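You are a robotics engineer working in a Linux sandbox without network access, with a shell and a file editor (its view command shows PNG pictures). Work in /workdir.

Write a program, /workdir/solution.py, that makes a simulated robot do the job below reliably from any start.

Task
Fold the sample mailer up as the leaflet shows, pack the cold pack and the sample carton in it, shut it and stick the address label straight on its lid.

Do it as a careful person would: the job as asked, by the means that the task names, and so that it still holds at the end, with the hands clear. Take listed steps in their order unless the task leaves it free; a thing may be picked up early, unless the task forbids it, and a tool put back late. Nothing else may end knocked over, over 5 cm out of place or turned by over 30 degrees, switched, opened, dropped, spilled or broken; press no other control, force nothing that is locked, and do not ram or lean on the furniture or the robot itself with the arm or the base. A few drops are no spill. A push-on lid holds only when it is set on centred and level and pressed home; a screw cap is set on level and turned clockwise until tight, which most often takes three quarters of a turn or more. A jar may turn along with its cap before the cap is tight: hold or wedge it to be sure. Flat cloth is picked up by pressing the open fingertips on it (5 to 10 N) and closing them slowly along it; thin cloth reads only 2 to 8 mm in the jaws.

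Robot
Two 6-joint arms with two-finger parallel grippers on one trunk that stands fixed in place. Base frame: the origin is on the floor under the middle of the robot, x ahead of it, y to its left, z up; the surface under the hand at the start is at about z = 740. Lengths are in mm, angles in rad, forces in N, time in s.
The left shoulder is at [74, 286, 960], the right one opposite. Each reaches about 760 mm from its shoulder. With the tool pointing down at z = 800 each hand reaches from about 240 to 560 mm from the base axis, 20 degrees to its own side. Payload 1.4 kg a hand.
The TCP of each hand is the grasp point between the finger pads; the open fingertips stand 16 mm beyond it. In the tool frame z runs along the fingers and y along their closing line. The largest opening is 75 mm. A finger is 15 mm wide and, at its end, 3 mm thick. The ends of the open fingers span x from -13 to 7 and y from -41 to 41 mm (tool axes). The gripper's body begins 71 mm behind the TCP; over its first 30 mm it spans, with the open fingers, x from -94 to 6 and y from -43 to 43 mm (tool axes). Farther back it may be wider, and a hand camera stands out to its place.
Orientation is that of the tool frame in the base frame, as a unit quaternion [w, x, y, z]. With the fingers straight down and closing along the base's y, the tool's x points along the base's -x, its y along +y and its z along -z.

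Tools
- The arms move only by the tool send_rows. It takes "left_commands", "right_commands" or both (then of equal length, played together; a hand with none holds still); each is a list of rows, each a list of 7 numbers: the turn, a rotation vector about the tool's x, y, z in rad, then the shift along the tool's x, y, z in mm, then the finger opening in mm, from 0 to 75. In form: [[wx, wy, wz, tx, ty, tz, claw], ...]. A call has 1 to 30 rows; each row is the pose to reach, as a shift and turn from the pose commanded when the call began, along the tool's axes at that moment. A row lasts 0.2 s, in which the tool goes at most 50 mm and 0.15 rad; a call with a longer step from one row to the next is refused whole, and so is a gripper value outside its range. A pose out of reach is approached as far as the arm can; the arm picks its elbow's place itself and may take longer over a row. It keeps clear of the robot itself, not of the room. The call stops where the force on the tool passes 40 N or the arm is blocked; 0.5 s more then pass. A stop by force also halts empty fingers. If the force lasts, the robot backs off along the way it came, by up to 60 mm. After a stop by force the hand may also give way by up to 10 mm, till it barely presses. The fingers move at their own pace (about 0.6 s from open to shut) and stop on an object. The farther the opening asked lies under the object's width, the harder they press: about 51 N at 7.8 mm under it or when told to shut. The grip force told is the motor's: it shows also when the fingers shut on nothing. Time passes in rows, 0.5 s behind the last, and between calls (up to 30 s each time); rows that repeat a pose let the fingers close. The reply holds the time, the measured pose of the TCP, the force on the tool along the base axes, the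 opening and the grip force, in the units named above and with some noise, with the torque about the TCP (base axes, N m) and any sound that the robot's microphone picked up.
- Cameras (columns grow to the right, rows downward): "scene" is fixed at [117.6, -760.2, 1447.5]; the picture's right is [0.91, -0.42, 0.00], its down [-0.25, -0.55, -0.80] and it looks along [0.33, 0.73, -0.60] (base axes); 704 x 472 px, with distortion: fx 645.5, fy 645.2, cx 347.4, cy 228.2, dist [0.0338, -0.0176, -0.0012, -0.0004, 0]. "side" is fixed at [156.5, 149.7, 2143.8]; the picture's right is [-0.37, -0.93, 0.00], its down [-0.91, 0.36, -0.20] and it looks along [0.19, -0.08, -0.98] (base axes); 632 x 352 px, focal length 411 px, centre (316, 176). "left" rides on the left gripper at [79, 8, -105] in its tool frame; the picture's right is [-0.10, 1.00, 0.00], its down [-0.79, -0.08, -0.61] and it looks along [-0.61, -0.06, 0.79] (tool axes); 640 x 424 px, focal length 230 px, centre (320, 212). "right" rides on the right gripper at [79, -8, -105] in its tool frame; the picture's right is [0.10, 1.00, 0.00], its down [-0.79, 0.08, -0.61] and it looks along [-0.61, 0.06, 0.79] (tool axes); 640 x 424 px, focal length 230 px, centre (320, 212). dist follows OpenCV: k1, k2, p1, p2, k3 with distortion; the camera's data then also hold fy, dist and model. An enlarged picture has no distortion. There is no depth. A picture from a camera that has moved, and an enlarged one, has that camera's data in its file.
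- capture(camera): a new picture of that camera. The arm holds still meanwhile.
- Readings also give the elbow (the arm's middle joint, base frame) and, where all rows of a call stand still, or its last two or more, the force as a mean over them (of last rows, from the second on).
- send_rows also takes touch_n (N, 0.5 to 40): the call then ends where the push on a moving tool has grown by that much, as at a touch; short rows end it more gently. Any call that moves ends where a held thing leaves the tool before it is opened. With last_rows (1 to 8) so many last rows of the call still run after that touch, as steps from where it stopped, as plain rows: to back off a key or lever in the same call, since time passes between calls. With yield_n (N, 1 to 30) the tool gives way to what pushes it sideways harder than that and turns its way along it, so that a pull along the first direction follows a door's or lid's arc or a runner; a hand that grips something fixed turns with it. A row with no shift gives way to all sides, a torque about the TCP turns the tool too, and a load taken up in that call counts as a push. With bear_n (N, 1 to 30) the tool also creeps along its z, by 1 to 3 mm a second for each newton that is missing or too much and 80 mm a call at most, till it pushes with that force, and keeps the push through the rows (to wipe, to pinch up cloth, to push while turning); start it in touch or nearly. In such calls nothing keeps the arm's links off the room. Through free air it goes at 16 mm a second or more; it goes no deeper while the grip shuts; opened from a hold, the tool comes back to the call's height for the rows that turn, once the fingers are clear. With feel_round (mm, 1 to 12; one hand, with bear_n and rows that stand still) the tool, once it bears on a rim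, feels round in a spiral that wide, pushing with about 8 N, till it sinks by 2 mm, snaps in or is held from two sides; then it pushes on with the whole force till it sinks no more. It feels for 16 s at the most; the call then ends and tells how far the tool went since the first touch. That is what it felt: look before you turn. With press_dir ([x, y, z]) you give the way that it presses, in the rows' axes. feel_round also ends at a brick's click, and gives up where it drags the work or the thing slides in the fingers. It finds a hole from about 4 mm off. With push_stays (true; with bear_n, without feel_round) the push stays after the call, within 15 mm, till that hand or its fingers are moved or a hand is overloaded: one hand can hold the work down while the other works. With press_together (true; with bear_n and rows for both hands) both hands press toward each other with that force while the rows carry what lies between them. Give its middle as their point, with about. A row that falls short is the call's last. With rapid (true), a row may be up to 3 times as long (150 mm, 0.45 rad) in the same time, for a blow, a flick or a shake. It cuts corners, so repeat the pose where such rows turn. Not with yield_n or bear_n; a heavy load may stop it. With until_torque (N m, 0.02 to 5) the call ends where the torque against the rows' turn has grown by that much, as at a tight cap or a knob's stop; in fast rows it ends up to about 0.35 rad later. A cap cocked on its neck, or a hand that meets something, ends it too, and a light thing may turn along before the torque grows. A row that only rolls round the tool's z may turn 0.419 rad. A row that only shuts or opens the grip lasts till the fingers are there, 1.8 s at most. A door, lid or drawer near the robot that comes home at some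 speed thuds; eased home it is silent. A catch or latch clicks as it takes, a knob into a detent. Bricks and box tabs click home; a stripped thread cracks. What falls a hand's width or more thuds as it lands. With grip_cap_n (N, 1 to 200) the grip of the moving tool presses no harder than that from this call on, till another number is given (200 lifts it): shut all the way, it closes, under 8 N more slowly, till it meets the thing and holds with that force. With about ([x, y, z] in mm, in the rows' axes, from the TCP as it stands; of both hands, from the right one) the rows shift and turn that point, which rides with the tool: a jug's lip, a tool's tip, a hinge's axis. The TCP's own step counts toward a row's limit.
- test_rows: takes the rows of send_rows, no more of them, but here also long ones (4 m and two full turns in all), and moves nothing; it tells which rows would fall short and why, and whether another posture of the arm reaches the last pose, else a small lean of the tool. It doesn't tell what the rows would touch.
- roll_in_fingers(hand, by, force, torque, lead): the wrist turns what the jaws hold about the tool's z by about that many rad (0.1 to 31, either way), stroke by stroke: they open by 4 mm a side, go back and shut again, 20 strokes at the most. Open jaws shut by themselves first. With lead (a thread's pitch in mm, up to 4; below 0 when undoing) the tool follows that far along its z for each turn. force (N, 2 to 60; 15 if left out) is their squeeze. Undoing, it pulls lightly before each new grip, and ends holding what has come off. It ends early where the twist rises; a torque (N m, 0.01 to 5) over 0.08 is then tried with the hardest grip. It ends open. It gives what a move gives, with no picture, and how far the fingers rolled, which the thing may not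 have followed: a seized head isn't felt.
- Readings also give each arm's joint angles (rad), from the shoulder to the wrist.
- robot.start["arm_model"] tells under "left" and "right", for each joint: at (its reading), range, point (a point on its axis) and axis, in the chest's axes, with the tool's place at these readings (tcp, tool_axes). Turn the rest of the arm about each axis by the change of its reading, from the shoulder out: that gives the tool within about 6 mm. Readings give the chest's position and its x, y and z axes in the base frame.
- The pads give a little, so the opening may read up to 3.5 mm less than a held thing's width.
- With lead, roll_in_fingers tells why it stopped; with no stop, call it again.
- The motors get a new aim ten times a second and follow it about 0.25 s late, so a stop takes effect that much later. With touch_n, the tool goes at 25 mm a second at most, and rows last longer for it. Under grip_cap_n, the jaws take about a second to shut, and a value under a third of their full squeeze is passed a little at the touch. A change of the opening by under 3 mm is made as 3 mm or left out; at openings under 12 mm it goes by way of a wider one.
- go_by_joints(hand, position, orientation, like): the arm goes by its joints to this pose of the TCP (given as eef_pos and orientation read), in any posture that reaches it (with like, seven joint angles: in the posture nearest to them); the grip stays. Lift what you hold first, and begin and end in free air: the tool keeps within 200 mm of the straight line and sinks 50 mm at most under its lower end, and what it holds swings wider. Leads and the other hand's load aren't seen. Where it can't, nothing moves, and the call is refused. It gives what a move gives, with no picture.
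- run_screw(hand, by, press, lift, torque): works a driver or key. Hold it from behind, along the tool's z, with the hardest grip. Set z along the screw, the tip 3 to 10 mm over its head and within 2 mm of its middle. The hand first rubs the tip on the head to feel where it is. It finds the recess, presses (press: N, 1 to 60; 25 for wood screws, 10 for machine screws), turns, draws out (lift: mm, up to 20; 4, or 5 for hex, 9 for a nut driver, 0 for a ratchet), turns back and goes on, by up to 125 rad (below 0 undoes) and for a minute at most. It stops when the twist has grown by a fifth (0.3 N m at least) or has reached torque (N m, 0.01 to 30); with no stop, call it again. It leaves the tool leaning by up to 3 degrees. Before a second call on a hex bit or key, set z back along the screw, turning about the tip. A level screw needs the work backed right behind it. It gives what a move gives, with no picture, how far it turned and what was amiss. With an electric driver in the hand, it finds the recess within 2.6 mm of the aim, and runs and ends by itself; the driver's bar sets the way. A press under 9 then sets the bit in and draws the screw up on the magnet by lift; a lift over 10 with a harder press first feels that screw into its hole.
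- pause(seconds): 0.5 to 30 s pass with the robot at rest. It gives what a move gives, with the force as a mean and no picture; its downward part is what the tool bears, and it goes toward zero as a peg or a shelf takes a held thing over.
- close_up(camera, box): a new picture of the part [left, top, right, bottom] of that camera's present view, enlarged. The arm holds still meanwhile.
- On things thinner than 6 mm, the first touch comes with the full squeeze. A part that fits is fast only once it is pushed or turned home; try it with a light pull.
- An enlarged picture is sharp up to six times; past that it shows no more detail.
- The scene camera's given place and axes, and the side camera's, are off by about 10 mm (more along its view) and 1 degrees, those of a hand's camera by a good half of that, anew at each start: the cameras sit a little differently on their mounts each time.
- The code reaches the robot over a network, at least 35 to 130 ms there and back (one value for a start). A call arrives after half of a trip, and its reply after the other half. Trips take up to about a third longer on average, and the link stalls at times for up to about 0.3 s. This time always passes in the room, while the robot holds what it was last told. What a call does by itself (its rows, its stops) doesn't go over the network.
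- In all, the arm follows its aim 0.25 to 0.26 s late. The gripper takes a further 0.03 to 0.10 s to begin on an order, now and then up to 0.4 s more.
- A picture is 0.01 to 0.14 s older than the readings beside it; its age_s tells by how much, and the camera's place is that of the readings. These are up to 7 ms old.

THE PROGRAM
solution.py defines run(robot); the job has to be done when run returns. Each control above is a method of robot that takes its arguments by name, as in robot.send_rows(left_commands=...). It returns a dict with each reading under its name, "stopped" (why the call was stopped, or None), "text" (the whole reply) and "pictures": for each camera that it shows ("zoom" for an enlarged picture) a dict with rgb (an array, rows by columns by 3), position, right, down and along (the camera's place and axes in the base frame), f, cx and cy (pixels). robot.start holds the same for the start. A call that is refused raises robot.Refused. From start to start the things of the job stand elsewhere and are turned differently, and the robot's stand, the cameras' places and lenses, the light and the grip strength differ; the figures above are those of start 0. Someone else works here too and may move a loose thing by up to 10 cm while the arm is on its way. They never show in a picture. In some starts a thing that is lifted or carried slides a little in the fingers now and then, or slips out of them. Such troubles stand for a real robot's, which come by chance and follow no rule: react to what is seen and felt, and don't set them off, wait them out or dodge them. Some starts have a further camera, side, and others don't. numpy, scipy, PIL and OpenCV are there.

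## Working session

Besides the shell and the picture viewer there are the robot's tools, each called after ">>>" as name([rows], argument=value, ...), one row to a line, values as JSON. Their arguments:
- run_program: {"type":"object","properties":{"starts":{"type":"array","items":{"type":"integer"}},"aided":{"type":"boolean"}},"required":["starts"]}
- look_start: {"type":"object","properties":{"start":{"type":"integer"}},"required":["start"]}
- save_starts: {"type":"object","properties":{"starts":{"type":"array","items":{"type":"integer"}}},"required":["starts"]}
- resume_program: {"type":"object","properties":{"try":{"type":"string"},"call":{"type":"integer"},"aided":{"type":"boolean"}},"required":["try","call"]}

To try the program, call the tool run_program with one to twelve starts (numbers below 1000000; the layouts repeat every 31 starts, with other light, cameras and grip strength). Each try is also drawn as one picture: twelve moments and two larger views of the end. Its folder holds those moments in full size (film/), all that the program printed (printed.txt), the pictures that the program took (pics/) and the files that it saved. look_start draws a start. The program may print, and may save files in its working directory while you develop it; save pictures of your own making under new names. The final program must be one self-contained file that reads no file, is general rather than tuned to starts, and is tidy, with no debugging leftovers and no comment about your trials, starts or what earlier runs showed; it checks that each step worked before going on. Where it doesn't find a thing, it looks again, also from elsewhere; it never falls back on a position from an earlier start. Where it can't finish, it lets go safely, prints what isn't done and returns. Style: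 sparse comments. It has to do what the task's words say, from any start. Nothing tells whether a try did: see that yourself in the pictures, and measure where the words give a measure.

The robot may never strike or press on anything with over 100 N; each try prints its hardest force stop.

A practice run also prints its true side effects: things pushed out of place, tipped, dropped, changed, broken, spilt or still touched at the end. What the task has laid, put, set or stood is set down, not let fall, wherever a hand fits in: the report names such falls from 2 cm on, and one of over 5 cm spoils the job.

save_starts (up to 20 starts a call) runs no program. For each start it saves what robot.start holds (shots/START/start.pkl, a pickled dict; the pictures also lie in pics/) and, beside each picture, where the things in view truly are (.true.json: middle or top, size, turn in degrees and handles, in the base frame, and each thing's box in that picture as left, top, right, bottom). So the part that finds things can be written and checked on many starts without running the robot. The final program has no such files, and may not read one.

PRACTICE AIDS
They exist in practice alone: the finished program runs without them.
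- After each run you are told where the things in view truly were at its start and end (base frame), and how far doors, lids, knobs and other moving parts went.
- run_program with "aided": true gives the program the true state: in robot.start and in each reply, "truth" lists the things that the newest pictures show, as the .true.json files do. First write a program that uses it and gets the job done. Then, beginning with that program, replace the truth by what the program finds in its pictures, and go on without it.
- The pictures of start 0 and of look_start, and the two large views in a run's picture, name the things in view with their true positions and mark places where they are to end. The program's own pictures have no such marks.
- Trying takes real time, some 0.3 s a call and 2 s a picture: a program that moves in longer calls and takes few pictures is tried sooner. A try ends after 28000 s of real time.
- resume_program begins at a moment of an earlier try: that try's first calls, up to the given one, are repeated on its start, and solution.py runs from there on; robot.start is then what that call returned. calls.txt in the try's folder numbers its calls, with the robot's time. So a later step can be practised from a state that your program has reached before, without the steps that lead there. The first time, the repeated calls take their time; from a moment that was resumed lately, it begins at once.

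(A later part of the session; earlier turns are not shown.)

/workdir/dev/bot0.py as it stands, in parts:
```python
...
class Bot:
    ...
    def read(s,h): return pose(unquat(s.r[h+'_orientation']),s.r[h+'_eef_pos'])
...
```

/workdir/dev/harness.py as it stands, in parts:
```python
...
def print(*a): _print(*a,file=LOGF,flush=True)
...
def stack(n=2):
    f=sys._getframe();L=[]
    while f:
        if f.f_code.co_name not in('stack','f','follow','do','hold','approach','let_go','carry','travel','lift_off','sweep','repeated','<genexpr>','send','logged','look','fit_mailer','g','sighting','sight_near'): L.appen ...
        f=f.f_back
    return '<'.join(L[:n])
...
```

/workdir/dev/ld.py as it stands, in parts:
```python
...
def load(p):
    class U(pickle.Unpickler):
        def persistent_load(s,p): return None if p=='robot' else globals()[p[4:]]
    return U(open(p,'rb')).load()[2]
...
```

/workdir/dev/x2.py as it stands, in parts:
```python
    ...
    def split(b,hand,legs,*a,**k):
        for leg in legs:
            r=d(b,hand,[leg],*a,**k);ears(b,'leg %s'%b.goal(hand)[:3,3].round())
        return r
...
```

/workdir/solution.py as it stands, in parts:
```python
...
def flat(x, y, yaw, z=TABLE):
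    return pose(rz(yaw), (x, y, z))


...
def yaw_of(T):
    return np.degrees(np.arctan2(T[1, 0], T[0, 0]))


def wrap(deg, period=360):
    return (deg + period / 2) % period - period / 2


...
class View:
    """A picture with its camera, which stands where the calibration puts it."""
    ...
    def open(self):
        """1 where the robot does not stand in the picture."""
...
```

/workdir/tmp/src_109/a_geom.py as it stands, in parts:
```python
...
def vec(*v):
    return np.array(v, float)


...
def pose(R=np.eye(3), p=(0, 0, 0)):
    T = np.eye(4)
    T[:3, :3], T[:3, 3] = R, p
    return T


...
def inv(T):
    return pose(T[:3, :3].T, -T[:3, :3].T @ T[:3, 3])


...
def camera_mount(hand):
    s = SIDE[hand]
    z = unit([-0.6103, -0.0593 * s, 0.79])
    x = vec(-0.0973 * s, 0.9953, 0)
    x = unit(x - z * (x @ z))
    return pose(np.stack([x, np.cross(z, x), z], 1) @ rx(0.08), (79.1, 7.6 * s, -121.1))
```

View /workdir/tmp/m1.png

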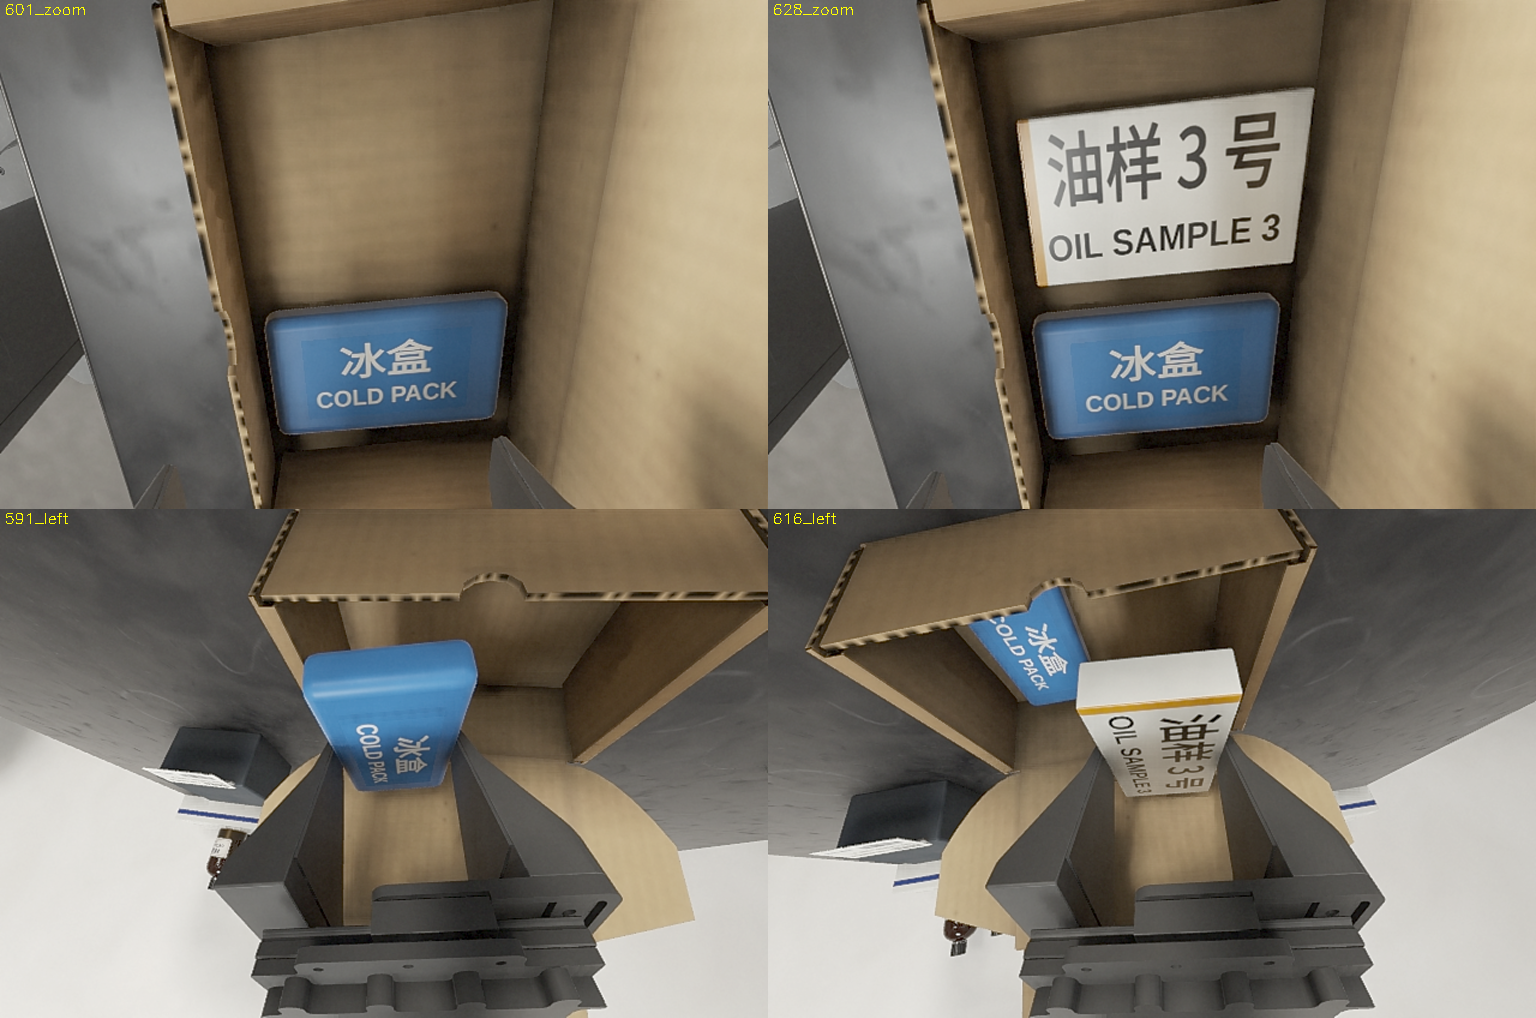

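```bash
cd /workdir && cat src/c_vis.py src/e_fit.py
```

```text
# ---------------------------------------------------------------- pictures

def grey_gains(rgb):
    """Factors for a camera's colours that make the table and the robot look grey."""
    pixels = cv2.resize(rgb.astype(np.float32), (80, 50), interpolation=cv2.INTER_AREA).reshape(-1, 3) + 1
    warmth = np.log(pixels[:, 0] / pixels[:, 2])
    grey = np.percentile(warmth, 25)
    for _ in range(5):
        near = abs(warmth - grey) < 0.12
        grey = np.median(warmth[near])
    return np.median(pixels[near, 1:2] / pixels[near], 0)


class View:
    """A picture with its camera, which stands where the calibration puts it."""

    def __init__(self, picture, name, rig):
        self.name, self.size = name, picture["rgb"].shape[1::-1]
        self.rgb = np.clip(picture["rgb"] * rig.gains[name] + 0.5, 0, 255).astype(np.uint8)
        self.focal = vec(picture["f"], picture.get("fy", picture["f"]))
        self.centre = vec(picture["cx"], picture["cy"]) - 0.5
        self.dist = picture.get("dist")
        U, _, V = np.linalg.svd(np.stack([picture[k] for k in ("right", "down", "along")], 1))
        self.told = pose(U @ V, picture["position"])
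        self.robot = [BEAM] + rig.arms["left"].solids() + rig.arms["right"].solids()
        if name in HANDS:
            arm = rig.arms[name]
            self.q = inverse(name, self.told @ inv(camera_mount(name)))
            self.q = arm.q if self.q is None else self.q
            self.sense, self.gap = arm.sense.copy(), arm.gap
            self.pose = arm.true(self.q) @ arm.mount
        else:
            self.pose = rig.mounts[name] @ self.told

    def pixels(self, X):
        """Pixels of points given in the camera's frame."""
        p = X[..., :2] / np.maximum(X[..., 2:], 1e-3)
        if self.dist is not None:
            k1, k2, p1, p2, k3 = self.dist
            x, y = p[..., 0], p[..., 1]
            r = np.minimum(x * x + y * y, 1.5)
            g = 1 + r * (k1 + r * (k2 + r * k3))
            p = np.stack([x * g + 2 * p1 * x * y + p2 * (r + 2 * x * x), y * g + p1 * (r + 2 * y * y) + 2 * p2 * x * y], -1)
        return p * self.focal + self.centre

    def project(self, X):
        return self.pixels(tf(inv(self.pose), X))

    def inside(self, uv, border=0):
        w, h = self.size
        return (uv[..., 0] > border) & (uv[..., 0] < w - 1 - border) & (uv[..., 1] > border) & (uv[..., 1] < h - 1 - border)

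    def open(self):
        """1 where the robot does not stand in the picture."""
        mask = np.ones(self.rgb.shape[:2], np.float32)
        lattice = np.stack(np.meshgrid(*[np.linspace(-1, 1, 6)] * 3), -1).reshape(-1, 3)
        for F, half in self.robot:
            X = tf(inv(F @ self.pose), lattice * half)
            if (X[:, 2] > 8).any() and (abs(tf(F, self.pose[:3, 3])) > half + 8).any():
                corners = np.clip(self.pixels(X[X[:, 2] > 8]), -3e4, 3e4).astype(np.int32)
                cv2.fillConvexPoly(mask, cv2.convexHull(corners), 0)
        return mask

    def mask(self, colour, level=0.52):
        r, g, b = np.moveaxis(cv2.GaussianBlur(self.rgb.astype(np.float32), (0, 0), 0.8), -1, 0)
        card = (r - b > 0.19 * r) & (r > 30) & (g > b) & (r > g)
        if colour == "white":
            least = np.minimum(r, b)
            return ((least > level * max(170, np.percentile(least, 99.7))) & ~card).astype(np.float32)
        return (card if colour == "card" else (b - r > 0.45 * b) & (b > 50)).astype(np.float32)


def sample(image, uv):
    points = np.clip(uv, -1e4, 1e4).reshape(-1, 2).astype(np.float32)
    grid = np.resize(points, (len(points) // 256 + 1, 256, 2))
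    values = cv2.remap(image, grid, None, cv2.INTER_LINEAR)
    return values.reshape(-1, *image.shape[2:])[:len(points)].reshape(uv.shape[:-1] + image.shape[2:])


def rectangle(x0, x1, y0, y1):
    return np.array([(x0, y0), (x0, y1), (x1, y1), (x1, y0)], float)


# The mailer's frame: origin under the middle of its floor, x to the right, y toward the lid.
HALF = [(0, -110.4), (4.2, -111.2), (7.8, -113.5), (10.2, -117.1), (11, -121.3), (86.3, -121.3), (86.3, -119.4),
        (115.1, -117.4), (140.4, -103.5), (140.4, -65.8), (138, -62), (141, -60.3), (152.8, -60.3), (152.8, -56),
        (220.1, -52.8), (220.1, -43), (222, -41), (222, -20), (220.1, -18.5), (220.1, 18.5), (222, 20), (222, 41),
        (220.1, 43), (220.1, 52.8), (152.8, 56), (152.8, 60.3), (141, 60.3), (138, 62), (140.4, 65.8),
        (140.4, 103.5), (115.1, 117.4), (86.3, 119.4), (86.3, 121.8), (82, 123.5), (86, 125.3), (94, 128.7),
        (104, 135.7), (114.2, 146.2), (123.8, 159.3), (131.8, 172.4), (131.8, 210.2), (78.4, 229.6), (78.3, 235.6),
        (73, 236.3), (73.1, 269), (71.5, 278.3), (66.8, 285.5), (59.3, 290.8), (51, 292.6)]
OUTLINE = np.array(HALF + [(-x, y) for x, y in HALF[:0:-1]])
SLOTS = [rectangle(x, x + 4.8, y, y + 24.7) for x in (79.7, -84.5) for y in (18.5, -43.2)]


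def edge_points(polygons, step=4.0, shortest=6.0):
    """Points along the polygons' sides, each with its side's direction."""
    points, directions = [], []
    for polygon in polygons:
        for a, b in zip(polygon, np.roll(polygon, -1, 0)):
            length = np.linalg.norm(b - a)
            if length >= shortest:
                n = max(1, int((length - 3) / step))
                for s in (np.arange(n) + 0.5) / n:
                    points.append(a + (b - a) * (1.5 + s * (length - 3)) / length)
                    directions.append((b - a) / length)
    return np.array(points), np.array(directions)


def table_grid(x0, x1, y0, y1, cell, z):
    x, y = np.meshgrid(np.arange(x0, x1, cell), np.arange(y0, y1, cell))
    return np.stack([x, y, np.full(x.shape, z)], -1)


def match(seen, grid, outline, yaws, near=None):
    """The score and the pose in which the outline covers most of what is seen on the grid, and its rim least."""
    cell = grid[0, 1, 0] - grid[0, 0, 0]
    half = int(np.linalg.norm(outline, axis=1).max() / cell) + 5
    seen = np.pad(seen.astype(np.float32), half)
    options = []
    for yaw in yaws:
        shape = np.zeros((2 * half + 1,) * 2, np.float32)
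        cv2.fillPoly(shape, [np.round(outline @ rz(yaw)[:2, :2].T / cell + half).astype(np.int32)], 1)
        rim = cv2.dilate(shape, np.ones((9, 9), np.uint8)) - shape
        scores = cv2.matchTemplate(seen, shape / shape.sum() - rim / max(shape.sum(), rim.sum()), cv2.TM_CCORR)
        if near is not None:
            scores -= np.linalg.norm(grid[..., :2] - near[:2, 3], axis=-1) > 130
        _, score, _, (i, j) = cv2.minMaxLoc(scores)
        options.append((score, flat(*grid[j, i, :2], yaw)))
    return best(options)


def search_blank(views, near=None):
    """The share of the flat blank that shows by the card's colour, and its rough pose."""
    grid = table_grid(0, 900, -500, 600, 5, TABLE + CARD)
    seen = np.max([sample(v.mask("card"), v.project(grid)) for v in views], 0)
    return match(seen, grid, OUTLINE, range(0, 360, 3) if near is None else yaw_of(near) + np.arange(-30, 31, 3), near)


def fit_blank(view, M, reaches=(30, 20, 12, 8, 5, 3, 3)):
    """Fits the flat blank's edges: its pose in the camera's frame, the fit's weight matrix, the edges matched."""
    P, D = edge_points([OUTLINE] + SLOTS)
    P, N, D = np.c_[P, np.full(len(P), CARD)], np.c_[D[:, 1], -D[:, 0], 0 * D[:, 0]], np.c_[D, 0 * D[:, 0]]
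    rgb = view.rgb.astype(np.float32)
    red, tint = cv2.GaussianBlur(rgb[..., 0], (0, 0), 0.7), cv2.GaussianBlur(rgb[..., 0] - rgb[..., 2], (0, 0), 1)
    CM, rows = inv(view.pose) @ M, np.arange(len(P))
    for reach in reaches:
        u = view.pixels(tf(CM, P))
        n = (view.pixels(tf(CM, P + D)) - u) @ [[0, -1], [1, 0]]
        n *= (np.sign(np.sum(n * (view.pixels(tf(CM, P + N)) - u), 1)) / (np.linalg.norm(n, axis=1) + 1e-9))[:, None]
        s = np.arange(-reach - 3, reach + 3.01, 0.5)
        a, c = (sample(image, u[:, None] + n[:, None] * s[:, None]) for image in (red, tint))
        drop = (a[:, 4:-8] - a[:, 8:-4]) * (c[:, :-12] > 0.15 * a[:, :-12])
        s = s[6:-6]
        k = np.argmax(drop * (1 - 0.3 * abs(s) / reach), 1)
        ok = view.inside(u, 4) & (drop[rows, k] > np.maximum(10, 0.2 * a[rows, k])) & (k > 0) & (k < len(s) - 1)
        if ok.sum() < 30:
            return CM, None, 0
        k = np.clip(k, 1, len(s) - 2)
        before, peak, after = drop[rows, k - 1], drop[rows, k], drop[rows, k + 1]
        found = u + n * (s[k] + 0.25 * np.clip((before - after) / np.minimum(before - 2 * peak + after, -1e-3), -2, 2))[:, None]
        for _ in range(5):
            def misses(v):
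                return np.sum((view.pixels(tf(CM @ twist(v), P[ok])) - found[ok]) * n[ok], 1)
            r = misses(np.zeros(6))
            J = np.stack([(misses(e * 1e-4) - r) / 1e-4 for e in np.eye(6)], 1)
            w = 1 / (1 + (6 * r / reach) ** 2) ** 2
            A = J.T @ (J * w[:, None])
            CM = CM @ twist(-np.linalg.solve(A + np.diag([100] * 3 + [1e-3] * 3) * reach, J.T @ (w * r)))
    return CM, A, int(np.sum(abs(r) < 0.8))


def find_blank(view, near):
    """The flat blank in a hand's picture: its pose in the camera's frame and that fit's weights, else None."""
    fits = [fit_blank(view, search_blank([view], near)[1]), fit_blank(view, near, (12, 8, 5, 3, 3))]
    CM, A, matched = max(fits, key=lambda fit: fit[2])
    return (CM, A) if matched >= 110 else None


def levelled(T):
    middle = tf(T, (0, 40, 0))
    return flat(*middle[:2], yaw_of(T)) @ shift(0, -40, 0)


def finger_ends(gap):
    return np.array([(5.5, s * (gap / 2 + 1.6), -0.8) for s in (-1, 1)])


def find_finger_ends(view, mount):
    """The pixels of the two open fingers' ends where they stand out against card, else None."""
    found, card = [], view.mask("card")
    for u, v in np.round(view.pixels(tf(inv(mount), finger_ends(view.gap)))).astype(int):
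        window = np.s_[v - 24:v + 24, u - 22:u + 22]
        red = cv2.resize(view.rgb[window][..., 0], None, fx=6, fy=6, interpolation=cv2.INTER_CUBIC)
        bright = np.median(red[np.kron(card[window], np.ones((6, 6))) > 0]) if card[window].mean() > 0.55 else 0
        _, labels, stats, _ = cv2.connectedComponentsWithStats((red < (bright + np.percentile(red, 3)) / 2).astype(np.uint8))
        reaching = [k for k in range(1, len(stats)) if stats[k, 1] + stats[k, 3] == len(red) and stats[k, 3] > 40]
        if len(reaching) != 1 or stats[reaching[0], 1] < 18:
            return None
        top = stats[reaching[0], 1]
        if not 6 < np.sum(labels[top + 9] == reaching[0]) < 32:
            return None
        column = np.nonzero(labels[top + 6] == reaching[0])[0].mean()
        found.append(((column + 0.5) / 6 - 0.5 + u - 22, top / 6 - 0.5 + v - 24))
    return np.array(found)


# Each loose thing: its colour, its length and width, and the height of its middle over the table.
LABEL, GOODS = "address label", ("cold pack", "sample carton")
THINGS = {"cold pack": ("blue", 100, 54, 9), "sample carton": ("white", 96, 52, 9.5), LABEL: ("white", 90, 44, 76)}


def corners_of(name):
    _, length, width, height = THINGS[name]
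    half = height if name in GOODS else 0
    return np.array([(*p, z) for p in rectangle(-length / 2, length / 2, -width / 2, width / 2) for z in (-half, half)])


def bounds(points):
    """The smallest rectangle round points: its pose, with x along it, and its sides."""
    middle, sides, angle = cv2.minAreaRect(np.float32(points))
    return flat(*middle, wrap(angle + 90 * (sides[1] > sides[0]), 180), 0), np.sort(sides)[::-1]


def sighting(view, name, near=None):
    """The pose of the patch with the thing's colour and size: in the plane of near, else on its side of the table."""
    colour, _, _, height = THINGS[name]
    plane = shift(0, 0, TABLE + height) if near is None else near
    region = (-90, 90, -70, 70) if near is not None else (150, 820, -620, -20) if height > 50 else (150, 820, -60, 760)
    grid, eye = table_grid(*region, 1, 0), tf(inv(plane), view.pose[:3, 3])
    pixels, disc = view.project(tf(plane, grid)), cv2.getStructuringElement(cv2.MORPH_ELLIPSE, (13, 13))
    for level in (0.52, 0.7):
        mask = (sample(view.mask(colour, level), pixels) > 0.5).astype(np.uint8)
        mask = cv2.morphologyEx(cv2.morphologyEx(mask, cv2.MORPH_CLOSE, disc), cv2.MORPH_OPEN, disc)
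        for contour in cv2.findContours(mask, cv2.RETR_EXTERNAL, cv2.CHAIN_APPROX_SIMPLE)[0]:
            seen, sides = bounds(contour[:, 0] + grid[0, 0, :2])
            T = seen
            for _ in range(3):
                X = tf(T, corners_of(name))
                drawn = tf(inv(seen), eye + (X - eye) * eye[2] / (eye[2] - X[:, 2:]))[:, :2]
                top, whole = [np.array([P.min(0), P.max(0)]) for P in (drawn[1::2], drawn)]
                least, most = np.ptp(top, axis=0), np.ptp(whole, axis=0)
                lit = np.clip((sides - least) / (most - least + 0.1), 0, 1)
                T = T @ shift(*-(top + lit * (whole - top)).mean(0), 0)
            slack = 4 + 1.5 * np.linalg.norm(T[:3, 3] - eye) / view.focal[0]
            square = cv2.contourArea(cv2.convexHull(contour)) > 0.8 * sides.prod()
            if square and max(*(least * (0.95, 1) - sides), *(sides - most)) < slack:
                return plane @ T
    return None


def find_straight_edge(views, images, region, length, turn):
    """How clearly, and where, the images rise along the base's x over a straight stretch of the table's plane."""
    grid = table_grid(*region, 4, TABLE)
    total, count = 0, 0
    for view, image in zip(views, images):
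        near, far = view.project(grid - (7, 0, 0)), view.project(grid + (7, 0, 0))
        shown = view.open() * (1 - cv2.dilate(view.mask("card"), np.ones((3, 3))))
        weight = (sample(shown, near) * sample(shown, far) > 0.99) * (tf(inv(view.pose), grid)[..., 2] > 50)
        total, count = total + weight * np.clip(sample(image, far) - sample(image, near), -1, 1), count + weight
    return match(total / (count + 0.5), grid, rectangle(-4, 4, -length / 2, length / 2), np.arange(-turn, turn + 1, 1.5))


def find_leaflet(views):
    return find_straight_edge(views, [v.mask("white") for v in views], (570, 900, -500, 600), 400, 21)


def find_table_edge(views):
    darkness = [-4 * np.log(cv2.GaussianBlur(v.rgb.mean(-1, dtype=np.float32), (0, 0), 1) + 5) for v in views]
    return find_straight_edge(views, darkness, (130, 350, -450, 550), 900, 6)


# ---------------------------------------------------------------- finding the partly folded mailer

CREASES = list(PANELS)[1:]


def lineage(panel):
    return [] if panel is None else [panel] + lineage(PANELS[panel][0])


def panel_rim(outline):
    """Points on an outline, each with its outward direction."""
    P, D = edge_points([outline], 5)
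    return P, np.c_[D[:, 1], -D[:, 0]] * np.sign(cv2.contourArea(np.float32(outline), True))


RIMS = [panel_rim(outline) for *_, outline in PANELS.values()]
CHARTS = [cv2.fillPoly(np.zeros((640, 640), np.uint8), [np.int32(np.round((outline + 320) * 16))], 1, shift=4)
          for *_, outline in PANELS.values()]
MOVES = np.array([[crease in lineage(panel) for crease in CREASES] for panel in PANELS])


class Outlines:
    """The edges of the mailer's panels that a picture should show, and what it does show across them."""

    def __init__(self, view):
        rgb = cv2.GaussianBlur(view.rgb.astype(np.float32), (0, 0), 0.8)
        self.view, self.red, self.tint = view, rgb[..., 0].copy(), rgb[..., 0] - rgb[..., 2]
        self.card, self.open = view.mask("card"), view.open()

    def expect(self, frames):
        """The edges' points, the directions across them, their panels, and which of them have no card behind."""
        eye, parts = self.view.pose[:3, 3], []
        for k, (F, (P, N)) in enumerate(zip(frames, RIMS)):
            e = tf(inv(F), eye)
            facing = np.sum((e[:2] - P) * N, 1) > 0
            X, side = np.c_[P, CARD * (facing != (e[2] > CARD / 2))], np.c_[N, 0 * facing]
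            across = np.cross(X - e, np.c_[-N[:, 1], N[:, 0], 0 * facing])
            across /= np.linalg.norm(across, axis=1)[:, None]
            across *= np.sign(np.sum(across * (side + (0, 0, 1) * (X[:, 2:] - CARD / 2)), 1))[:, None]
            parts.append((tf(F, X), across @ F[:3, :3].T, np.full(len(P), k)))
        X, N, panel = map(np.concatenate, zip(*parts))
        shown = sample(self.open, self.view.project(X)) > 0.99
        X, N, panel = X[shown], N[shown], panel[shown]
        probes, behind = np.stack([X, X + 3 * N]), []
        for F, chart in zip(frames, CHARTS):
            e, ray = tf(inv(F), eye), (probes - eye) @ F[:3, :3]
            t = (CARD / 2 - e[2]) / (ray[..., 2] + 1e-9)
            cell = np.clip(e[:2] + t[..., None] * ray[..., :2] + 320.5, 0, 639).astype(int)
            hit = (t > 0) & (chart[cell[..., 1], cell[..., 0]] > 0)
            behind.append(np.where(hit, (t - 1) * np.linalg.norm(ray, axis=-1), np.inf))
        behind = np.array(behind)
        behind[panel, :, np.arange(len(X))] = np.inf
        depth, ground = behind[:, 1].min(0), behind[:, 1].argmin(0)
        normals = np.array([F[:3, 2] for F in frames])
        marked = (depth > 10) | (abs(np.sum(normals[panel] * normals[ground], 1)) < 0.85)
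        kept = (behind[:, 0].min(0) > -4) & (depth > -5) & marked
        return X[kept], N[kept], panel[kept], np.isinf(depth[kept])

    def find(self, X, N, outer, reach):
        """For each point, how far across its edge the picture has one, and how clear that is (0 to 1)."""
        s = np.arange(-reach - 3, reach + 3.01, 0.5)
        u = self.view.project(X)
        pixels = u[:, None] + (self.view.project(X + N) - u)[:, None] * s[:, None]
        red, tint, card, free = (sample(image, pixels) for image in (self.red, self.tint, self.card, self.open))
        s, rows = s[6:-6], np.arange(len(X))
        silhouette = (tint[:, 4:-8] - tint[:, 8:-4]) * card[:, :-12] * (1 - card[:, 12:]) / (0.4 * tint.max(1, keepdims=True) + 8)
        shading = abs(red[:, 4:-8] - red[:, 8:-4]) * card[:, :-12] / (0.3 * red.max(1, keepdims=True) + 8)
        drop = np.where(outer[:, None], silhouette, shading) * (free[:, 12:] > 0.99)
        k = np.clip(np.argmax(drop * (1 - 0.4 * abs(s) / reach), 1), 1, len(s) - 2)
        before, peak, after = drop[rows, k - 1], drop[rows, k], drop[rows, k + 1]
        offset = s[k] + 0.25 * np.clip((before - after) / np.minimum(before - 2 * peak + after, -1e-3), -2, 2)
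        return offset, np.clip(1.5 * peak - 0.2, 0, 1) * np.where(outer, 1, 0.6)


def frames_of(M, angles):
    return [M @ frame(panel, angles) for panel in PANELS]


def mailer_points(M, angles):
    """Points on the rims and in the middles of all panels."""
    flat_points = [np.vstack([P[::3], P.mean(0)]) for P, _ in RIMS]
    return np.vstack([tf(F, np.c_[P, 0 * P[:, 0]]) for F, P in zip(frames_of(M, angles), flat_points)])


def search_place(pictures, M, angles, reach, turn):
    """The place near M at which the silhouette fits the card's colour best."""
    steps = np.arange(-reach, reach + 1, 5.0)
    shifts = np.array([(x, y, 0) for x in steps for y in steps])
    edges, options = [], []
    for picture in pictures:
        X, N, _, outer = picture.expect(frames_of(M, angles))
        every = slice(None, None, 1 + int(outer.sum() / 120))
        if outer.any():
            edges.append((picture, tf(inv(M), np.stack([X - 4 * N, X + 4 * N])[:, outer][:, every])))
    for yaw in np.arange(-turn, turn + 1, 3.0):
        T, scores = M @ pose(rz(yaw)), -np.linalg.norm(shifts, axis=1) / 50 - abs(yaw) / 20
        for picture, probes in edges:
            inside, outside = sample(picture.card, picture.view.project(tf(T, probes)[:, None] + shifts[:, None]))
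            scores = scores + np.sum(inside * (1 - outside), 1)
        options.append((scores.max(), shift(*shifts[scores.argmax()]) @ T))
    return best(options)[1]


def search_angle(pictures, M, angles, crease):
    """The angle of a crease at which the edges that move with it are seen best."""
    tried, scores = angles.get(crease, 0) + np.arange(-100, 101, 3.0), []
    tried = tried[(tried > -25) & (tried < 150)]
    for angle in tried:
        frames, score = frames_of(M, {**angles, crease: angle}), -abs(angle - angles.get(crease, 0)) / 25
        for picture in pictures:
            X, N, panel, outer = picture.expect(frames)
            own = MOVES[panel, CREASES.index(crease)]
            if own.any():
                score += np.sum(picture.find(X[own], N[own], outer[own], 2)[1] - np.where(outer[own], 0.35, 0.17))
        scores.append(score)
    return tried[np.argmax(scores)]


def refine(pictures, M, angles, spreads, reaches):
    """Fits place and angles to the edges; also gives the share of the silhouette that then lies on one."""
    start, count = vec(*[angles.get(c, 0) for c in CREASES]), len(CREASES)
    stiffness = np.r_[1e-4, 1e-4, 1e-3, 1 / spreads ** 2, np.full(3 * len(pictures), 1.0)]
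    x = np.zeros(len(stiffness))
    for reach in reaches:
        now = flat(*(M[:2, 3] + x[:2]), yaw_of(M) + x[2])
        frames = frames_of(now, dict(zip(CREASES, start + x[3:3 + count])))
        pivots = np.array([tf(F, (*p, CARD / 2)) for F, (_, p, _, _) in zip(frames, PANELS.values())])[1:]
        axes = np.array([F[:3, :3] @ (d[1], -d[0], 0) for F, (_, _, d, _) in zip(frames, PANELS.values())])[1:]
        rows = []
        for k, picture in enumerate(pictures):
            X, N, panel, outer = picture.expect(frames)
            if len(X):
                own = slice(3 + count + 3 * k, 6 + count + 3 * k)
                J = np.zeros((len(X), len(x)))
                J[:, :2], J[:, own] = N[:, :2], N
                J[:, 2] = np.radians(np.cross(X - now[:3, 3], N)[:, 2])
                J[:, 3:3 + count] = np.radians(np.sum(np.cross(X[:, None] - pivots, N[:, None]) * axes, -1)) * MOVES[panel]
                rows.append((J, *picture.find(X + x[own], N, outer, reach), outer))
        if not rows:
            return M, angles, 0
        J, offset, clear, outer = map(np.concatenate, zip(*rows))
        step = np.zeros(len(x))
        for softness in (0.6, 0.35, 0.25, 0.25):
            w = 0.3 * clear / (1 + ((offset - J @ step) / (softness * reach + 0.3)) ** 2) ** 2
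            step = np.linalg.solve(J.T @ (J * w[:, None]) + np.diag(stiffness), J.T @ (w * offset) - stiffness * x)
        x = x + step
    share = np.sum(outer & (clear > 0.2) & (abs(offset - J @ step) < 1.5)) / (outer.sum() + 20)
    return flat(*(M[:2, 3] + x[:2]), yaw_of(M) + x[2]), dict(zip(CREASES, start + x[3:3 + count])), share


def fit_mailer(views, M, angles, loose, far=False):
    """The mailer's place, its angles with the loose ones found anew, and how well they fit (0 to 1)."""
    pictures = [Outlines(view) for view in views]
    if angles["back"] > 20 and angles["left outer"] < 45:
        loose = {"front", "back", *loose}
    spreads = vec(*[15 if crease in loose else 5 for crease in CREASES])
    M = search_place(pictures, M, angles, *((125, 36) if far else (30, 9)))
    M, rough, _ = refine(pictures, M, angles, spreads, (8, 6, 4))
    for crease in sorted(loose, key=lambda c: (len(lineage(c)), c)):
        rough[crease] = search_angle(pictures, M, {**rough, crease: angles[crease]}, crease)
    M, fitted, share = refine(pictures, M, {**angles, **{c: rough[c] for c in loose}}, spreads, (8, 6, 4, 3, 2, 2))
    return M, {**angles, **{c: fitted[c] for c in loose}}, share
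```

```bash
cd /workdir && cat runs/109_start98/pics/601_zoom.json; echo; cat dev/common.py | head -40; cat dev/lg.sh; sed -n 150,220p dev/harness.py
```

```text
{"position": [346.1, 179.8, 996.3], "right": [0.9985, -0.0495, -0.0235], "down": [-0.024, -0.7813, 0.6236], "along": [-0.0492, -0.6222, -0.7813], "f": 473.6, "cx": 260.3, "cy": 436.3, "age_s": 0.111}
def about(point,R): return shift(*point)@pose(R)@shift(*-vec(*point))
def hinged(y,k): return about((0,y,0),rx(k))
def hold(b,hand,H,force):
    g=b.goal(hand)
    if g[2,3]<30: b.do(**{hand:b.ease(hand)+[to(raised(g,25),12)]})
    b.do(free=True,**{hand:[to(raised(H,45),0,claw=0)]});b.do(**{hand:b.press(H,force)})
def lift_ear(b,hand,wall,end=36):
    ear='left %s ear'%wall;y=84*(1 if wall=='back' else -1)
    P=lambda k,out=0,up=0:raised(tool(spot(ear,{ear:k},-140.4-out,y,0),0,8,90),up)
    F=lambda k:6*frame(ear,{ear:k})[:3,0];D=-2.5*UP
    b.do(free=True,**{hand:[to(P(0,16,90),0,claw=0),to(P(0,16,15),20),to(P(0,16,-1),5),to(force=D)]})
    b.do(brace=other(hand),**{hand:[to(P(0,2,-1),4,D+(2.5,0,0)),to(force=D+(4.5,0,0)),to(force=F(0)+D/2,hold=1),to(force=F(0))]+[to(P(k,2),3,F(k)) for k in np.linspace(9,end,4)]})
    wh(b,hand,'walk '+ang(b.rig,*NAMES))
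    b.do(brace=other(hand),**{hand:[to(P(end,8),8),to(P(end,22),10),to(P(end/2,28),20)]});print('  rest',ang(b.rig,*NAMES))
def lever_back(b):
    ear='left back ear';G=lambda k:frame(ear,{ear:32,'back':k})@tool((-99,92,CARD/2),-5,90,90)
    Rk=lambda k:frame('back',{'back':k})[:3,:3]
    hold(b,'right',tool((-50,-28,CARD),18,52,-60),20)
    W=lambda k:(G(k),Rk(k),(0,0,0.8*b.moment('back',k)/34))
    b.sweep('left',[[W(15),W(30)],[W(44)]],step=3)
    b.bent('back',44);k=b.angles['back']
    b.do(brace='right',left=[to(G(k),4),to(claw=24,hold=2),to(backed(G(k),50),10)]);relocate(b,'lever')
def sweep_back(b,end=158,first=True):
    rig=b.rig;A=lambda k:{'back':k};Rk=lambda k:frame('back',A(k))[:3,:3]
    def W(k,t=None):
        py=np.interp(k,(55,114),(122,118));e=np.interp(k,(114,158),(25,37))
        t=np.interp(k,(45,80,124,140,158),(0,.3,.35,.3,.15)) if t is None else t
        f=(b.moment('back',k)+35*np.cos(np.radians(k))+56*max(0,k-135))/(py-59)
        return (against('back' if py<122 else 'lid',A(k),-55,py,5,90-e,90),Rk(k),(0,-t*f,f))
    back=lambda *ks:[to(T,10,R@F) for T,R,F in[W(k,.2) for k in ks]]
    if first:
        S=lambda px,z:tool((px,122,z),5,63,90)
        b.do(free=True,left=[to(S(-175,30),20,claw=0),to(S(-150,4),10),to(S(-115,4),8)])
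        b.do(left=[to(S(-85,4),6,(1,0,.3)),to(S(-60,7),5,(1.5,0,1))]);wh(b,'left',ang(rig,*NAMES))
        e=b.sweep('left',[[W(35)],[W(45),W(55)],[W(68),W(80)],[W(92),W(104)],[W(114),W(124)],[W(129)]]);wh(b,'right')
        b.bent('back',129)
        b.do(brace='right',left=back(115,100,85,72)+[to(W(55)[0],8)]);relocate(b,'first')
        checkpoint('first',rig.robot,(rig,b))
    hold(b,'right',tool((-146,-20,CARD),0,42,90),26)
    e=b.sweep('left',[[W(70),W(85)],[W(100),W(112)],[W(124),W(134)],[W(143),W(150)],[W(end-4)],[W(end)],[W(end)]],(0,0,0));wh(b,'right');clear(b,{'back':end,'front':35});pk(b,'flat')
#!/bin/bash
# lg.sh RUN [from-pattern] [m]   (m: with moves)
f=/workdir/runs/$1/log.txt
sed -n "/${2:-=====}/,\$p" $f | grep -v -E '^\s+(File|~|\^)|^    [a-zA-Z~^]|^!! look|^Traceback' | { [ -z "$3" ] && grep -v -E '^   m[0-9]' || cat; } | sed -E 's/ (LFE|LBE|RFE|RBE|LO|RO|LT|LI|RT|RI|FW|BW)(8[7-9]|9[0-3])\b//g; s/  +/ /g; s/\[ /[/g; s/ le ri sc si//; s/ [0-9.]+s$//; s/ \| off$//' | cut -c1-170
_follow=Rig.follow
def follow(rig,hand,legs,*a,**k):
    r=_follow(rig,hand,legs,*a,**k);b=BENCH;arm=rig.arms[hand]
    if b.M is not None:
        g=b.goal(hand);t=b.tip(hand);q=arm.command;m=np.minimum(q-LOW,HIGH-q)
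        print('   m%d %s %s'%(ROBOT.n,stack(1),hand[0]),g[:3,3].round().astype(int),'lag',(g-t)[:3,3].round().astype(int),'F',(b.axes(hand).T@arm.force).round().astype(int),'g%.0f'%arm.gap,'dq',(1000*(q-arm.q)).round().astype(int),'J%d:%.2f'%(m.argmin()+1,m.min()) if m.min()<.1 else '')
        if 'lab' in FLAGS and any(x in stack(4) for x in('lay_label','peel_label')) and ROBOT.n>0 and not k.get('free'):
            v=rig.zoom('scene',tf(b.M,[(-100,-80,60),(100,80,100),(100,-80,60),(-100,80,100)]));t=ROBOT.last.get(LABEL)
            if v: cv2.imwrite(f'l{ROBOT.n:03d}.jpg',v.rgb[:,:,::-1],[1,92])
            if t: X=inv(b.M)@b.off@flat(*t['centre'][:2],t['yaw'],t['centre'][2]);print('  label',ROBOT.n,X[:3,3],'%.1f'%yaw_of(X),'tilt',t.get('tilt'))
    return r
Rig.follow=follow
_settle=Rig.settle
def settle(rig,hand,*a):
    n=ROBOT.n;arm=rig.arms[hand];e=(arm.goal-arm.true())[:3,3];_settle(rig,hand,*a);print('   m%d settle %d'%(ROBOT.n,ROBOT.n-n),e,(arm.goal-arm.true())[:3,3])
Rig.settle=settle
traced('stand_back',lambda b,*a:angs(b.angles))
traced('right_again')
_fit_held=fit_held
def fit_held(view,tip,grip):
    r=_fit_held(view,tip,grip);t=ROBOT.last.get(LABEL);o=''
    if t: o='true '+fmt1(inv(tip@inv(grip))@BENCH.off@flat(*t['centre'][:2],t['yaw'],t['centre'][2]))+' tilt %s'%t.get('tilt')
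    print('  fit_held',ROBOT.n,None if r is None else fmt1(grip@inv(r)),o);return r
```

```bash
cd /workdir && cat > dev/t_goods.py <<'EOF'
import sys,json,glob,os,pickle
sys.path.insert(0,'/workdir')
from solution import *
np.set_printoptions(precision=1,suppress=True,linewidth=200)
def view_of(f,name='left'):
    p=json.load(open(f[:-4]+'.json'));p['rgb']=cv2.imread(f)[:,:,::-1]
    v=View.__new__(View);v.name,v.size=name,p['rgb'].shape[1::-1];v.rgb=np.ascontiguousarray(p['rgb'])
    v.focal=vec(p['f'],p['f']);v.centre=vec(p['cx'],p['cy'])-.5;v.dist=None
    U,_,V=np.linalg.svd(np.stack([p[k] for k in('right','down','along')],1));v.told=v.pose=pose(U@V,p['position']);v.robot=[]
    return v
if __name__=='__main__':
    for f in sys.argv[1:]:
        v=view_of(f)
        tip=v.pose@inv(camera_mount('left'));print(tip[:3,3])
EOF
python dev/t_goods.py runs/109_start98/pics/601_zoom.png; sed -n 1,218p src/a_geom.py | grep -n -E "^def |^class |^[A-Z_]+ =" ; grep -n "GRIP" src/*.py | head -5
```

```text
[339.3  98.8 876.4]
11:HANDS = ("left", "right")
12:SIDE = {"left": 1, "right": -1}
13:TABLE = 740.0
14:CARD = 2.7
15:UP = np.array([0.0, 0.0, 1.0])
18:class Trouble(Exception):
22:class Miss(Trouble):
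28:def vec(*v):
32:def unit(v):
36:def rot(v):
40:def rotvec(R):
44:def rx(deg):
48:def ry(deg):
52:def rz(deg):
56:def pose(R=np.eye(3), p=(0, 0, 0)):
62:def shift(*p):
66:def twist(v):
70:def inv(T):
74:def tf(T, X):
78:def flat(x, y, yaw, z=TABLE):
82:def about(point, R):
86:def raised(T, height):
90:def backed(T, distance):
94:def yaw_of(T):
98:def wrap(deg, period=360):
102:def between(A, B, s):
106:def apart(A, B):
110:def best(options):
115:def line(A, B, step, turn=0.11):
124:LOW = vec(-2.583, -1.536, 0.035, -1.536, 0.035, -2.059)
125:HIGH = vec(3.019, 2.059, 3.054, 1.536, 3.107, 2.059)
127:JOINTS = np.array([[0, 0, 0], [20, 0, 0], [20, 0, 264], [265, 0, 324], [265, 0, 250], [265, 0, 214.7]], float)
128:MASSES = ((1, 1.47, (20, 0, 132)), (2, 0.98, (140, 0, 318)), (3, 0.47, (295, 0, 272)),
130:DOWN = np.diag([-1.0, 1.0, -1.0])
131:TIP = shift(0, 0, 16)
132:STIFFNESS = vec(80, 80, 80, 10, 10, 10)
135:def shoulder(hand):
139:def links(hand, q):
153:def forward(hand, q):
157:def inverse(hand, T):
174:def margin(hand, T):
180:def posture(hand, T):
190:def swing(hand, A, B):
197:def gravity(hand, q):
206:def jacobian(hand, q):
212:def camera_mount(hand):
src/h_setup.py:141:GRIP = tool((3, 0, -6), 0, 29)
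src/h_setup.py:147:    return best((ease("left", [P @ GRIP, raised(P @ GRIP, 60)], solids, hull(75, 24)), P) for P in turned)
src/j_pack.py:21:    b.travel("left", raised(T @ GRIP, 40), 75)
src/j_pack.py:26:    b.rig.follow("left", [to(T @ GRIP, 8, hold=1)], free=True)
src/j_pack.py:30:        b.rig.follow("left", [to(raised(T @ GRIP, 12), 6)], free=True)
```

```bash
cd /workdir && grep -h -A3 "sight.*lying_inside" runs/10[0-7]_start*/log.txt | grep "sight" | head -50; ls runs | tail -60 | tr '\n' ' '
```

```text
  sight 539 lying_inside cold pack (396 115 -166.0) true (398 112 12.3) z752 tilt 0
  sight 541 find sample carton (555 527 -21.0) true (555 527 -20.7) z749 tilt 0
  sight 569 lying_inside sample carton (391 178 12.9) true (390 179 13.3) z752 tilt 0
  sight 539 lying_inside cold pack (390 65 -170.5) true (393 64 9.7) z752 tilt 0
  sight 541 find sample carton (380 435 -17.9) true (379 435 -18.3) z749 tilt 0
  sight 565 lying_inside sample carton (380 128 -170.5) true (378 128 8.7) z752 tilt 0
  sight 571 lying_inside cold pack (385 96 -170.3) true (387 94 -170.8) z752 tilt 0
  sight 573 find sample carton (315 576 -88.9) true (313 576 92.2) z749 tilt 0
  sight 596 lying_inside sample carton (381 159 -170.3) true (378 159 9.2) z752 tilt 0
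  sight 457 lying_inside cold pack (386 44 -170.1) true (386 42 -171.5) z752 tilt 0
  sight 459 find sample carton (623 412 23.7) true (624 412 23.5) z749 tilt 0
  sight 487 lying_inside sample carton (385 105 9.1) true (382 106 9.5) z752 tilt 0
  sight 516 lying_inside cold pack (386 76 -170.1) true (390 75 -171.4) z752 tilt 0
  sight 518 find sample carton (392 494 -45.0) true (396 494 134.6) z749 tilt 0
  sight 546 lying_inside sample carton (374 141 8.6) true (377 143 -171.4) z752 tilt 0
  sight 544 lying_inside cold pack (384 37 -170.3) true (385 34 9.8) z752 tilt 0
  sight 546 find sample carton (277 302 -80.3) true (276 299 99.8) z749 tilt 0
  sight 571 lying_inside sample carton (376 98 8.8) true (378 98 -171.2) z752 tilt 0
  sight 497 lying_inside cold pack (388 44 -170.5) true (390 42 9.0) z752 tilt 0
  sight 499 find sample carton (461 414 43.8) true (464 416 -136.0) z749 tilt 0
  sight 527 lying_inside sample carton (384 110 -170.5) true (386 111 -170.0) z752 tilt 0
  sight 481 lying_inside cold pack none true (415 78 -167.3) z752 tilt 0
  sight 483 find sample carton (413 491 35.2) true (419 493 -145.3) z749 tilt 0
  sight 507 lying_inside sample carton (400 142 -166.3) true (403 144 -166.3) z752 tilt 0
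  sight 559 lying_inside cold pack (394 66 -167.3) true (395 64 -167.2) z752 tilt 0
  sight 561 find sample carton (628 389 -6.2) true (635 387 173.8) z749 tilt 0
  sight 589 lying_inside sample carton (385 131 -167.3) true (388 133 -167.2) z752 tilt 0
  sight 531 lying_inside cold pack (409 56 -167.1) true (412 55 14.0) z752 tilt 0
  sight 533 find sample carton (463 401 16.6) true (466 401 17.0) z749 tilt 0
  sight 567 lying_inside sample carton (393 118 -166.2) true (394 118 14.0) z752 tilt 0
  sight 474 lying_inside cold pack (387 37 -170.9) true (389 35 -170.9) z752 tilt 0
  sight 476 find sample carton (451 395 49.4) true (450 394 49.1) z749 tilt 0
  sight 502 lying_inside sample carton (380 98 8.2) true (379 98 8.1) z752 tilt 0
  sight 498 lying_inside cold pack (375 37 3.9) true (375 37 3.2) z752 tilt 0
  sight 500 find sample carton (462 586 51.2) true (460 587 51.2) z749 tilt 0
  sight 526 lying_inside sample carton (368 102 5.3) true (368 103 5.2) z752 tilt 0
  sight 558 lying_inside cold pack (387 34 -169.7) true (391 32 -170.8) z752 tilt 0
  sight 560 find sample carton (319 360 75.4) true (321 362 -104.8) z749 tilt 0
  sight 588 lying_inside sample carton (380 99 9.4) true (384 100 -170.8) z752 tilt 0
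  sight 623 lying_inside cold pack (365 56 -180.0) true (365 52 -3.7) z752 tilt 0
  sight 625 find sample carton (527 721 -1.2) true (319 520 34.3) z749 tilt 0
  sight 649 lying_inside sample carton none true (362 423 28.3) z749 tilt 0
  sight 651 find sample carton (362 425 27.8) true (362 423 28.3) z749 tilt 0
  sight 681 lying_inside sample carton (368 124 -180.0) true (368 123 -0.7) z752 tilt 0
  sight 477 lying_inside cold pack (386 74 -179.4) true (388 73 -0.0) z752 tilt 0
  sight 479 find sample carton (507 475 47.5) true (509 474 47.0) z749 tilt 0
  sight 507 lying_inside sample carton (385 140 -0.6) true (386 140 -0.0) z752 tilt 0
  sight 470 lying_inside cold pack (352 36 174.2) true (357 34 -5.5) z752 tilt 0
  sight 472 find sample carton (419 500 -32.5) true (420 499 148.5) z749 tilt 0
  sight 498 lying_inside sample carton (358 101 174.2) true (361 102 174.5) z752 tilt 0
099_start9 100_start38 100_start39 100_start46 100_start53 100_start59 100_start60 101_start60 102_start60 103_start62 103_start64 103_start65 103_start66 103_start68 103_start71 103_start72 103_start73 103_start74 103_start80 103_start83 103_start88 104_start60 105_start60 106_start60 107_start34 107_start36 107_start40 107_start45 107_start47 107_start48 107_start50 107_start54 107_start55 107_start56 107_start58 107_start61 108_start100 108_start101 108_start102 108_start104 108_start105 108_start106 108_start113 108_start115 108_start119 108_start93 108_start95 108_start97 109_start110 109_start126 109_start128 109_start131 109_start132 109_start133 109_start135 109_start144 109_start94 109_start96 109_start98 109_start99 
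```

```bash
cd /workdir && cat > dev/t_goods2.py <<'EOF'
import sys,json,glob,os,pickle,re
sys.path.insert(0,'/workdir')
from solution import *
for d in sorted(glob.glob('runs/10[0-7]_start*'))+sorted(glob.glob('runs/099_start*'))+sorted(glob.glob('runs/11[0-9]_start*')):
    if not os.path.exists(d+'/log.txt'): continue
    L=open(d+'/log.txt').read();looks=sorted(glob.glob(d+'/look*.pkl'))
    o=''
    for m in re.finditer(r'sight (\d+) lying_inside (\w+) \w+ (none|\([^)]*\)) true \(([^)]*)\) z(\d+)',L):
        n=int(m[1]);c=[f for f in looks if int(f[-7:-4])<=n]
        if not c: continue
        V,M0,A0,loose,far,TM,TA,st,M,A,share=pickle.load(open(c[-1],'rb'))
        if TM is None: continue
        t=inv(TM)@flat(*map(float,m[4].split()))
        o+=' | %s true (%.0f %.0f %.0f)'%(m[2],t[0,3],t[1,3],wrap(yaw_of(t)-90,180))
        if m[3]!='none':
            s=flat(*map(float,m[3][1:-1].split()));o+=' seen y %.0f / refit %.0f'%((inv(M0)@s)[1,3],(inv(M)@s)[1,3])
    if o: print(d[5:],o)
EOF
python dev/t_goods2.py
```

```text
100_start38  | cold true (40 3 -2) seen y 4 / refit 2 | sample true (-28 9 -0) seen y 14 / refit 10
100_start39  | cold true (34 8 0) seen y 7 / refit 5 | sample true (-32 4 -1) seen y 7 / refit 5
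100_start46  | cold true (36 4 -1) seen y 2 / refit 2 | sample true (-29 6 -1) seen y 9 / refit 8
100_start53  | cold true (39 1 -2) seen y 2 / refit 2 | sample true (-24 8 -0) seen y 12 / refit 11
100_start59  | cold true (38 8 -1) seen y 5 / refit 4 | sample true (-32 7 -1) seen y 4 / refit 4
100_start60  | cold true (35 3 0) seen y 3 / refit 3 | sample true (-29 7 -1) seen y 5 / refit 4
103_start62  | cold true (39 6 -1) seen y 5 / refit 5 | sample true (-30 8 2) seen y 12 / refit 6
103_start64  | cold true (37 6 -1) | sample true (-30 10 0) seen y 6 / refit 6
103_start65  | cold true (37 0 0) seen y 1 / refit 0 | sample true (-32 9 0) seen y 6 / refit 5
103_start66  | cold true (37 6 0) seen y 8 / refit 3 | sample true (-29 3 0) seen y 3 / refit 3
103_start68  | cold true (38 6 -0) seen y 6 / refit 5 | sample true (-26 7 -1) seen y 8 / refit 8
103_start71  | cold true (36 1 -3) seen y 2 / refit 1 | sample true (-30 1 -1) seen y 2 / refit -0
103_start72  | cold true (39 5 -1) seen y 3 / refit 2 | sample true (-29 10 -1) seen y 8 / refit 7
103_start73  | cold true (43 0 -4) seen y 1 / refit 0 | sample true (-328 -3 28) | sample true (-28 3 -1) seen y 4 / refit 3
103_start74  | cold true (36 7 -1) seen y 6 / refit 5 | sample true (-31 6 -1) seen y 5 / refit 5
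103_start80  | cold true (38 8 -0) seen y 5 / refit 3 | sample true (-30 6 -0) seen y 4 / refit 3
103_start83  | cold true (35 2 0) seen y 2 / refit 1 | sample true (-29 8 -1) seen y 7 / refit 6
103_start88  | cold true (37 6 -0) seen y 4 / refit 4 | sample true (-31 7 -1) seen y 12 / refit 8
107_start34  | cold true (37 3 -1) seen y 3 / refit 2 | sample true (-30 10 0) seen y 8 / refit 7
107_start36  | cold true (37 5 -0) seen y 5 / refit 4 | sample true (-29 4 -1) seen y 7 / refit 5
107_start40  | cold true (38 3 -2) seen y 3 / refit 1 | sample true (-31 1 -2) seen y 1 / refit -1
107_start45  | cold true (38 3 -2) seen y 3 / refit 2 | sample true (-33 3 -1) seen y 5 / refit 4
107_start47  | cold true (37 2 -1) seen y 1 / refit 1 | sample true (-29 4 -0) seen y 3 / refit 2
107_start48  | cold true (36 7 -0) seen y 8 / refit 7 | sample true (-30 5 -1) seen y 7 / refit 6
107_start50  | cold true (35 8 -1) seen y 6 / refit 5 | sample true (-30 9 -1) seen y 7 / refit 6
107_start54  | cold true (37 7 -0) seen y 7 / refit 6 | sample true (-28 6 -0) seen y 7 / refit 6
107_start55  | cold true (41 2 -1) seen y 2 / refit 1 | sample true (-30 -5 -1) seen y -2 / refit -3
107_start56  | cold true (40 4 -1) seen y 2 / refit 2 | sample true (-30 2 -1) seen y 3 / refit 4
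107_start58  | cold true (36 4 0) seen y 3 / refit 3 | sample true (-31 -0 0) seen y 5 / refit 1
107_start61  | cold true (34 7 -0) seen y 7 / refit 5 | sample true (-31 7 -0) seen y 7 / refit 5
099_start1  | cold true (36 3 -1) seen y 2 / refit 2 | sample true (-258 54 -11) | sample true (-30 4 -2) seen y 3 / refit 3
099_start13  | cold true (35 4 1) seen y 3 / refit 3 | sample true (-31 1 -1) seen y 1 / refit 1
099_start20  | cold true (40 5 -3) seen y 4 / refit 4 | sample true (-29 9 -0) seen y 9 / refit 7
099_start9  | cold true (38 -0 -2) seen y -0 / refit -1 | sample true (-30 1 -0) seen y 3 / refit -0
```

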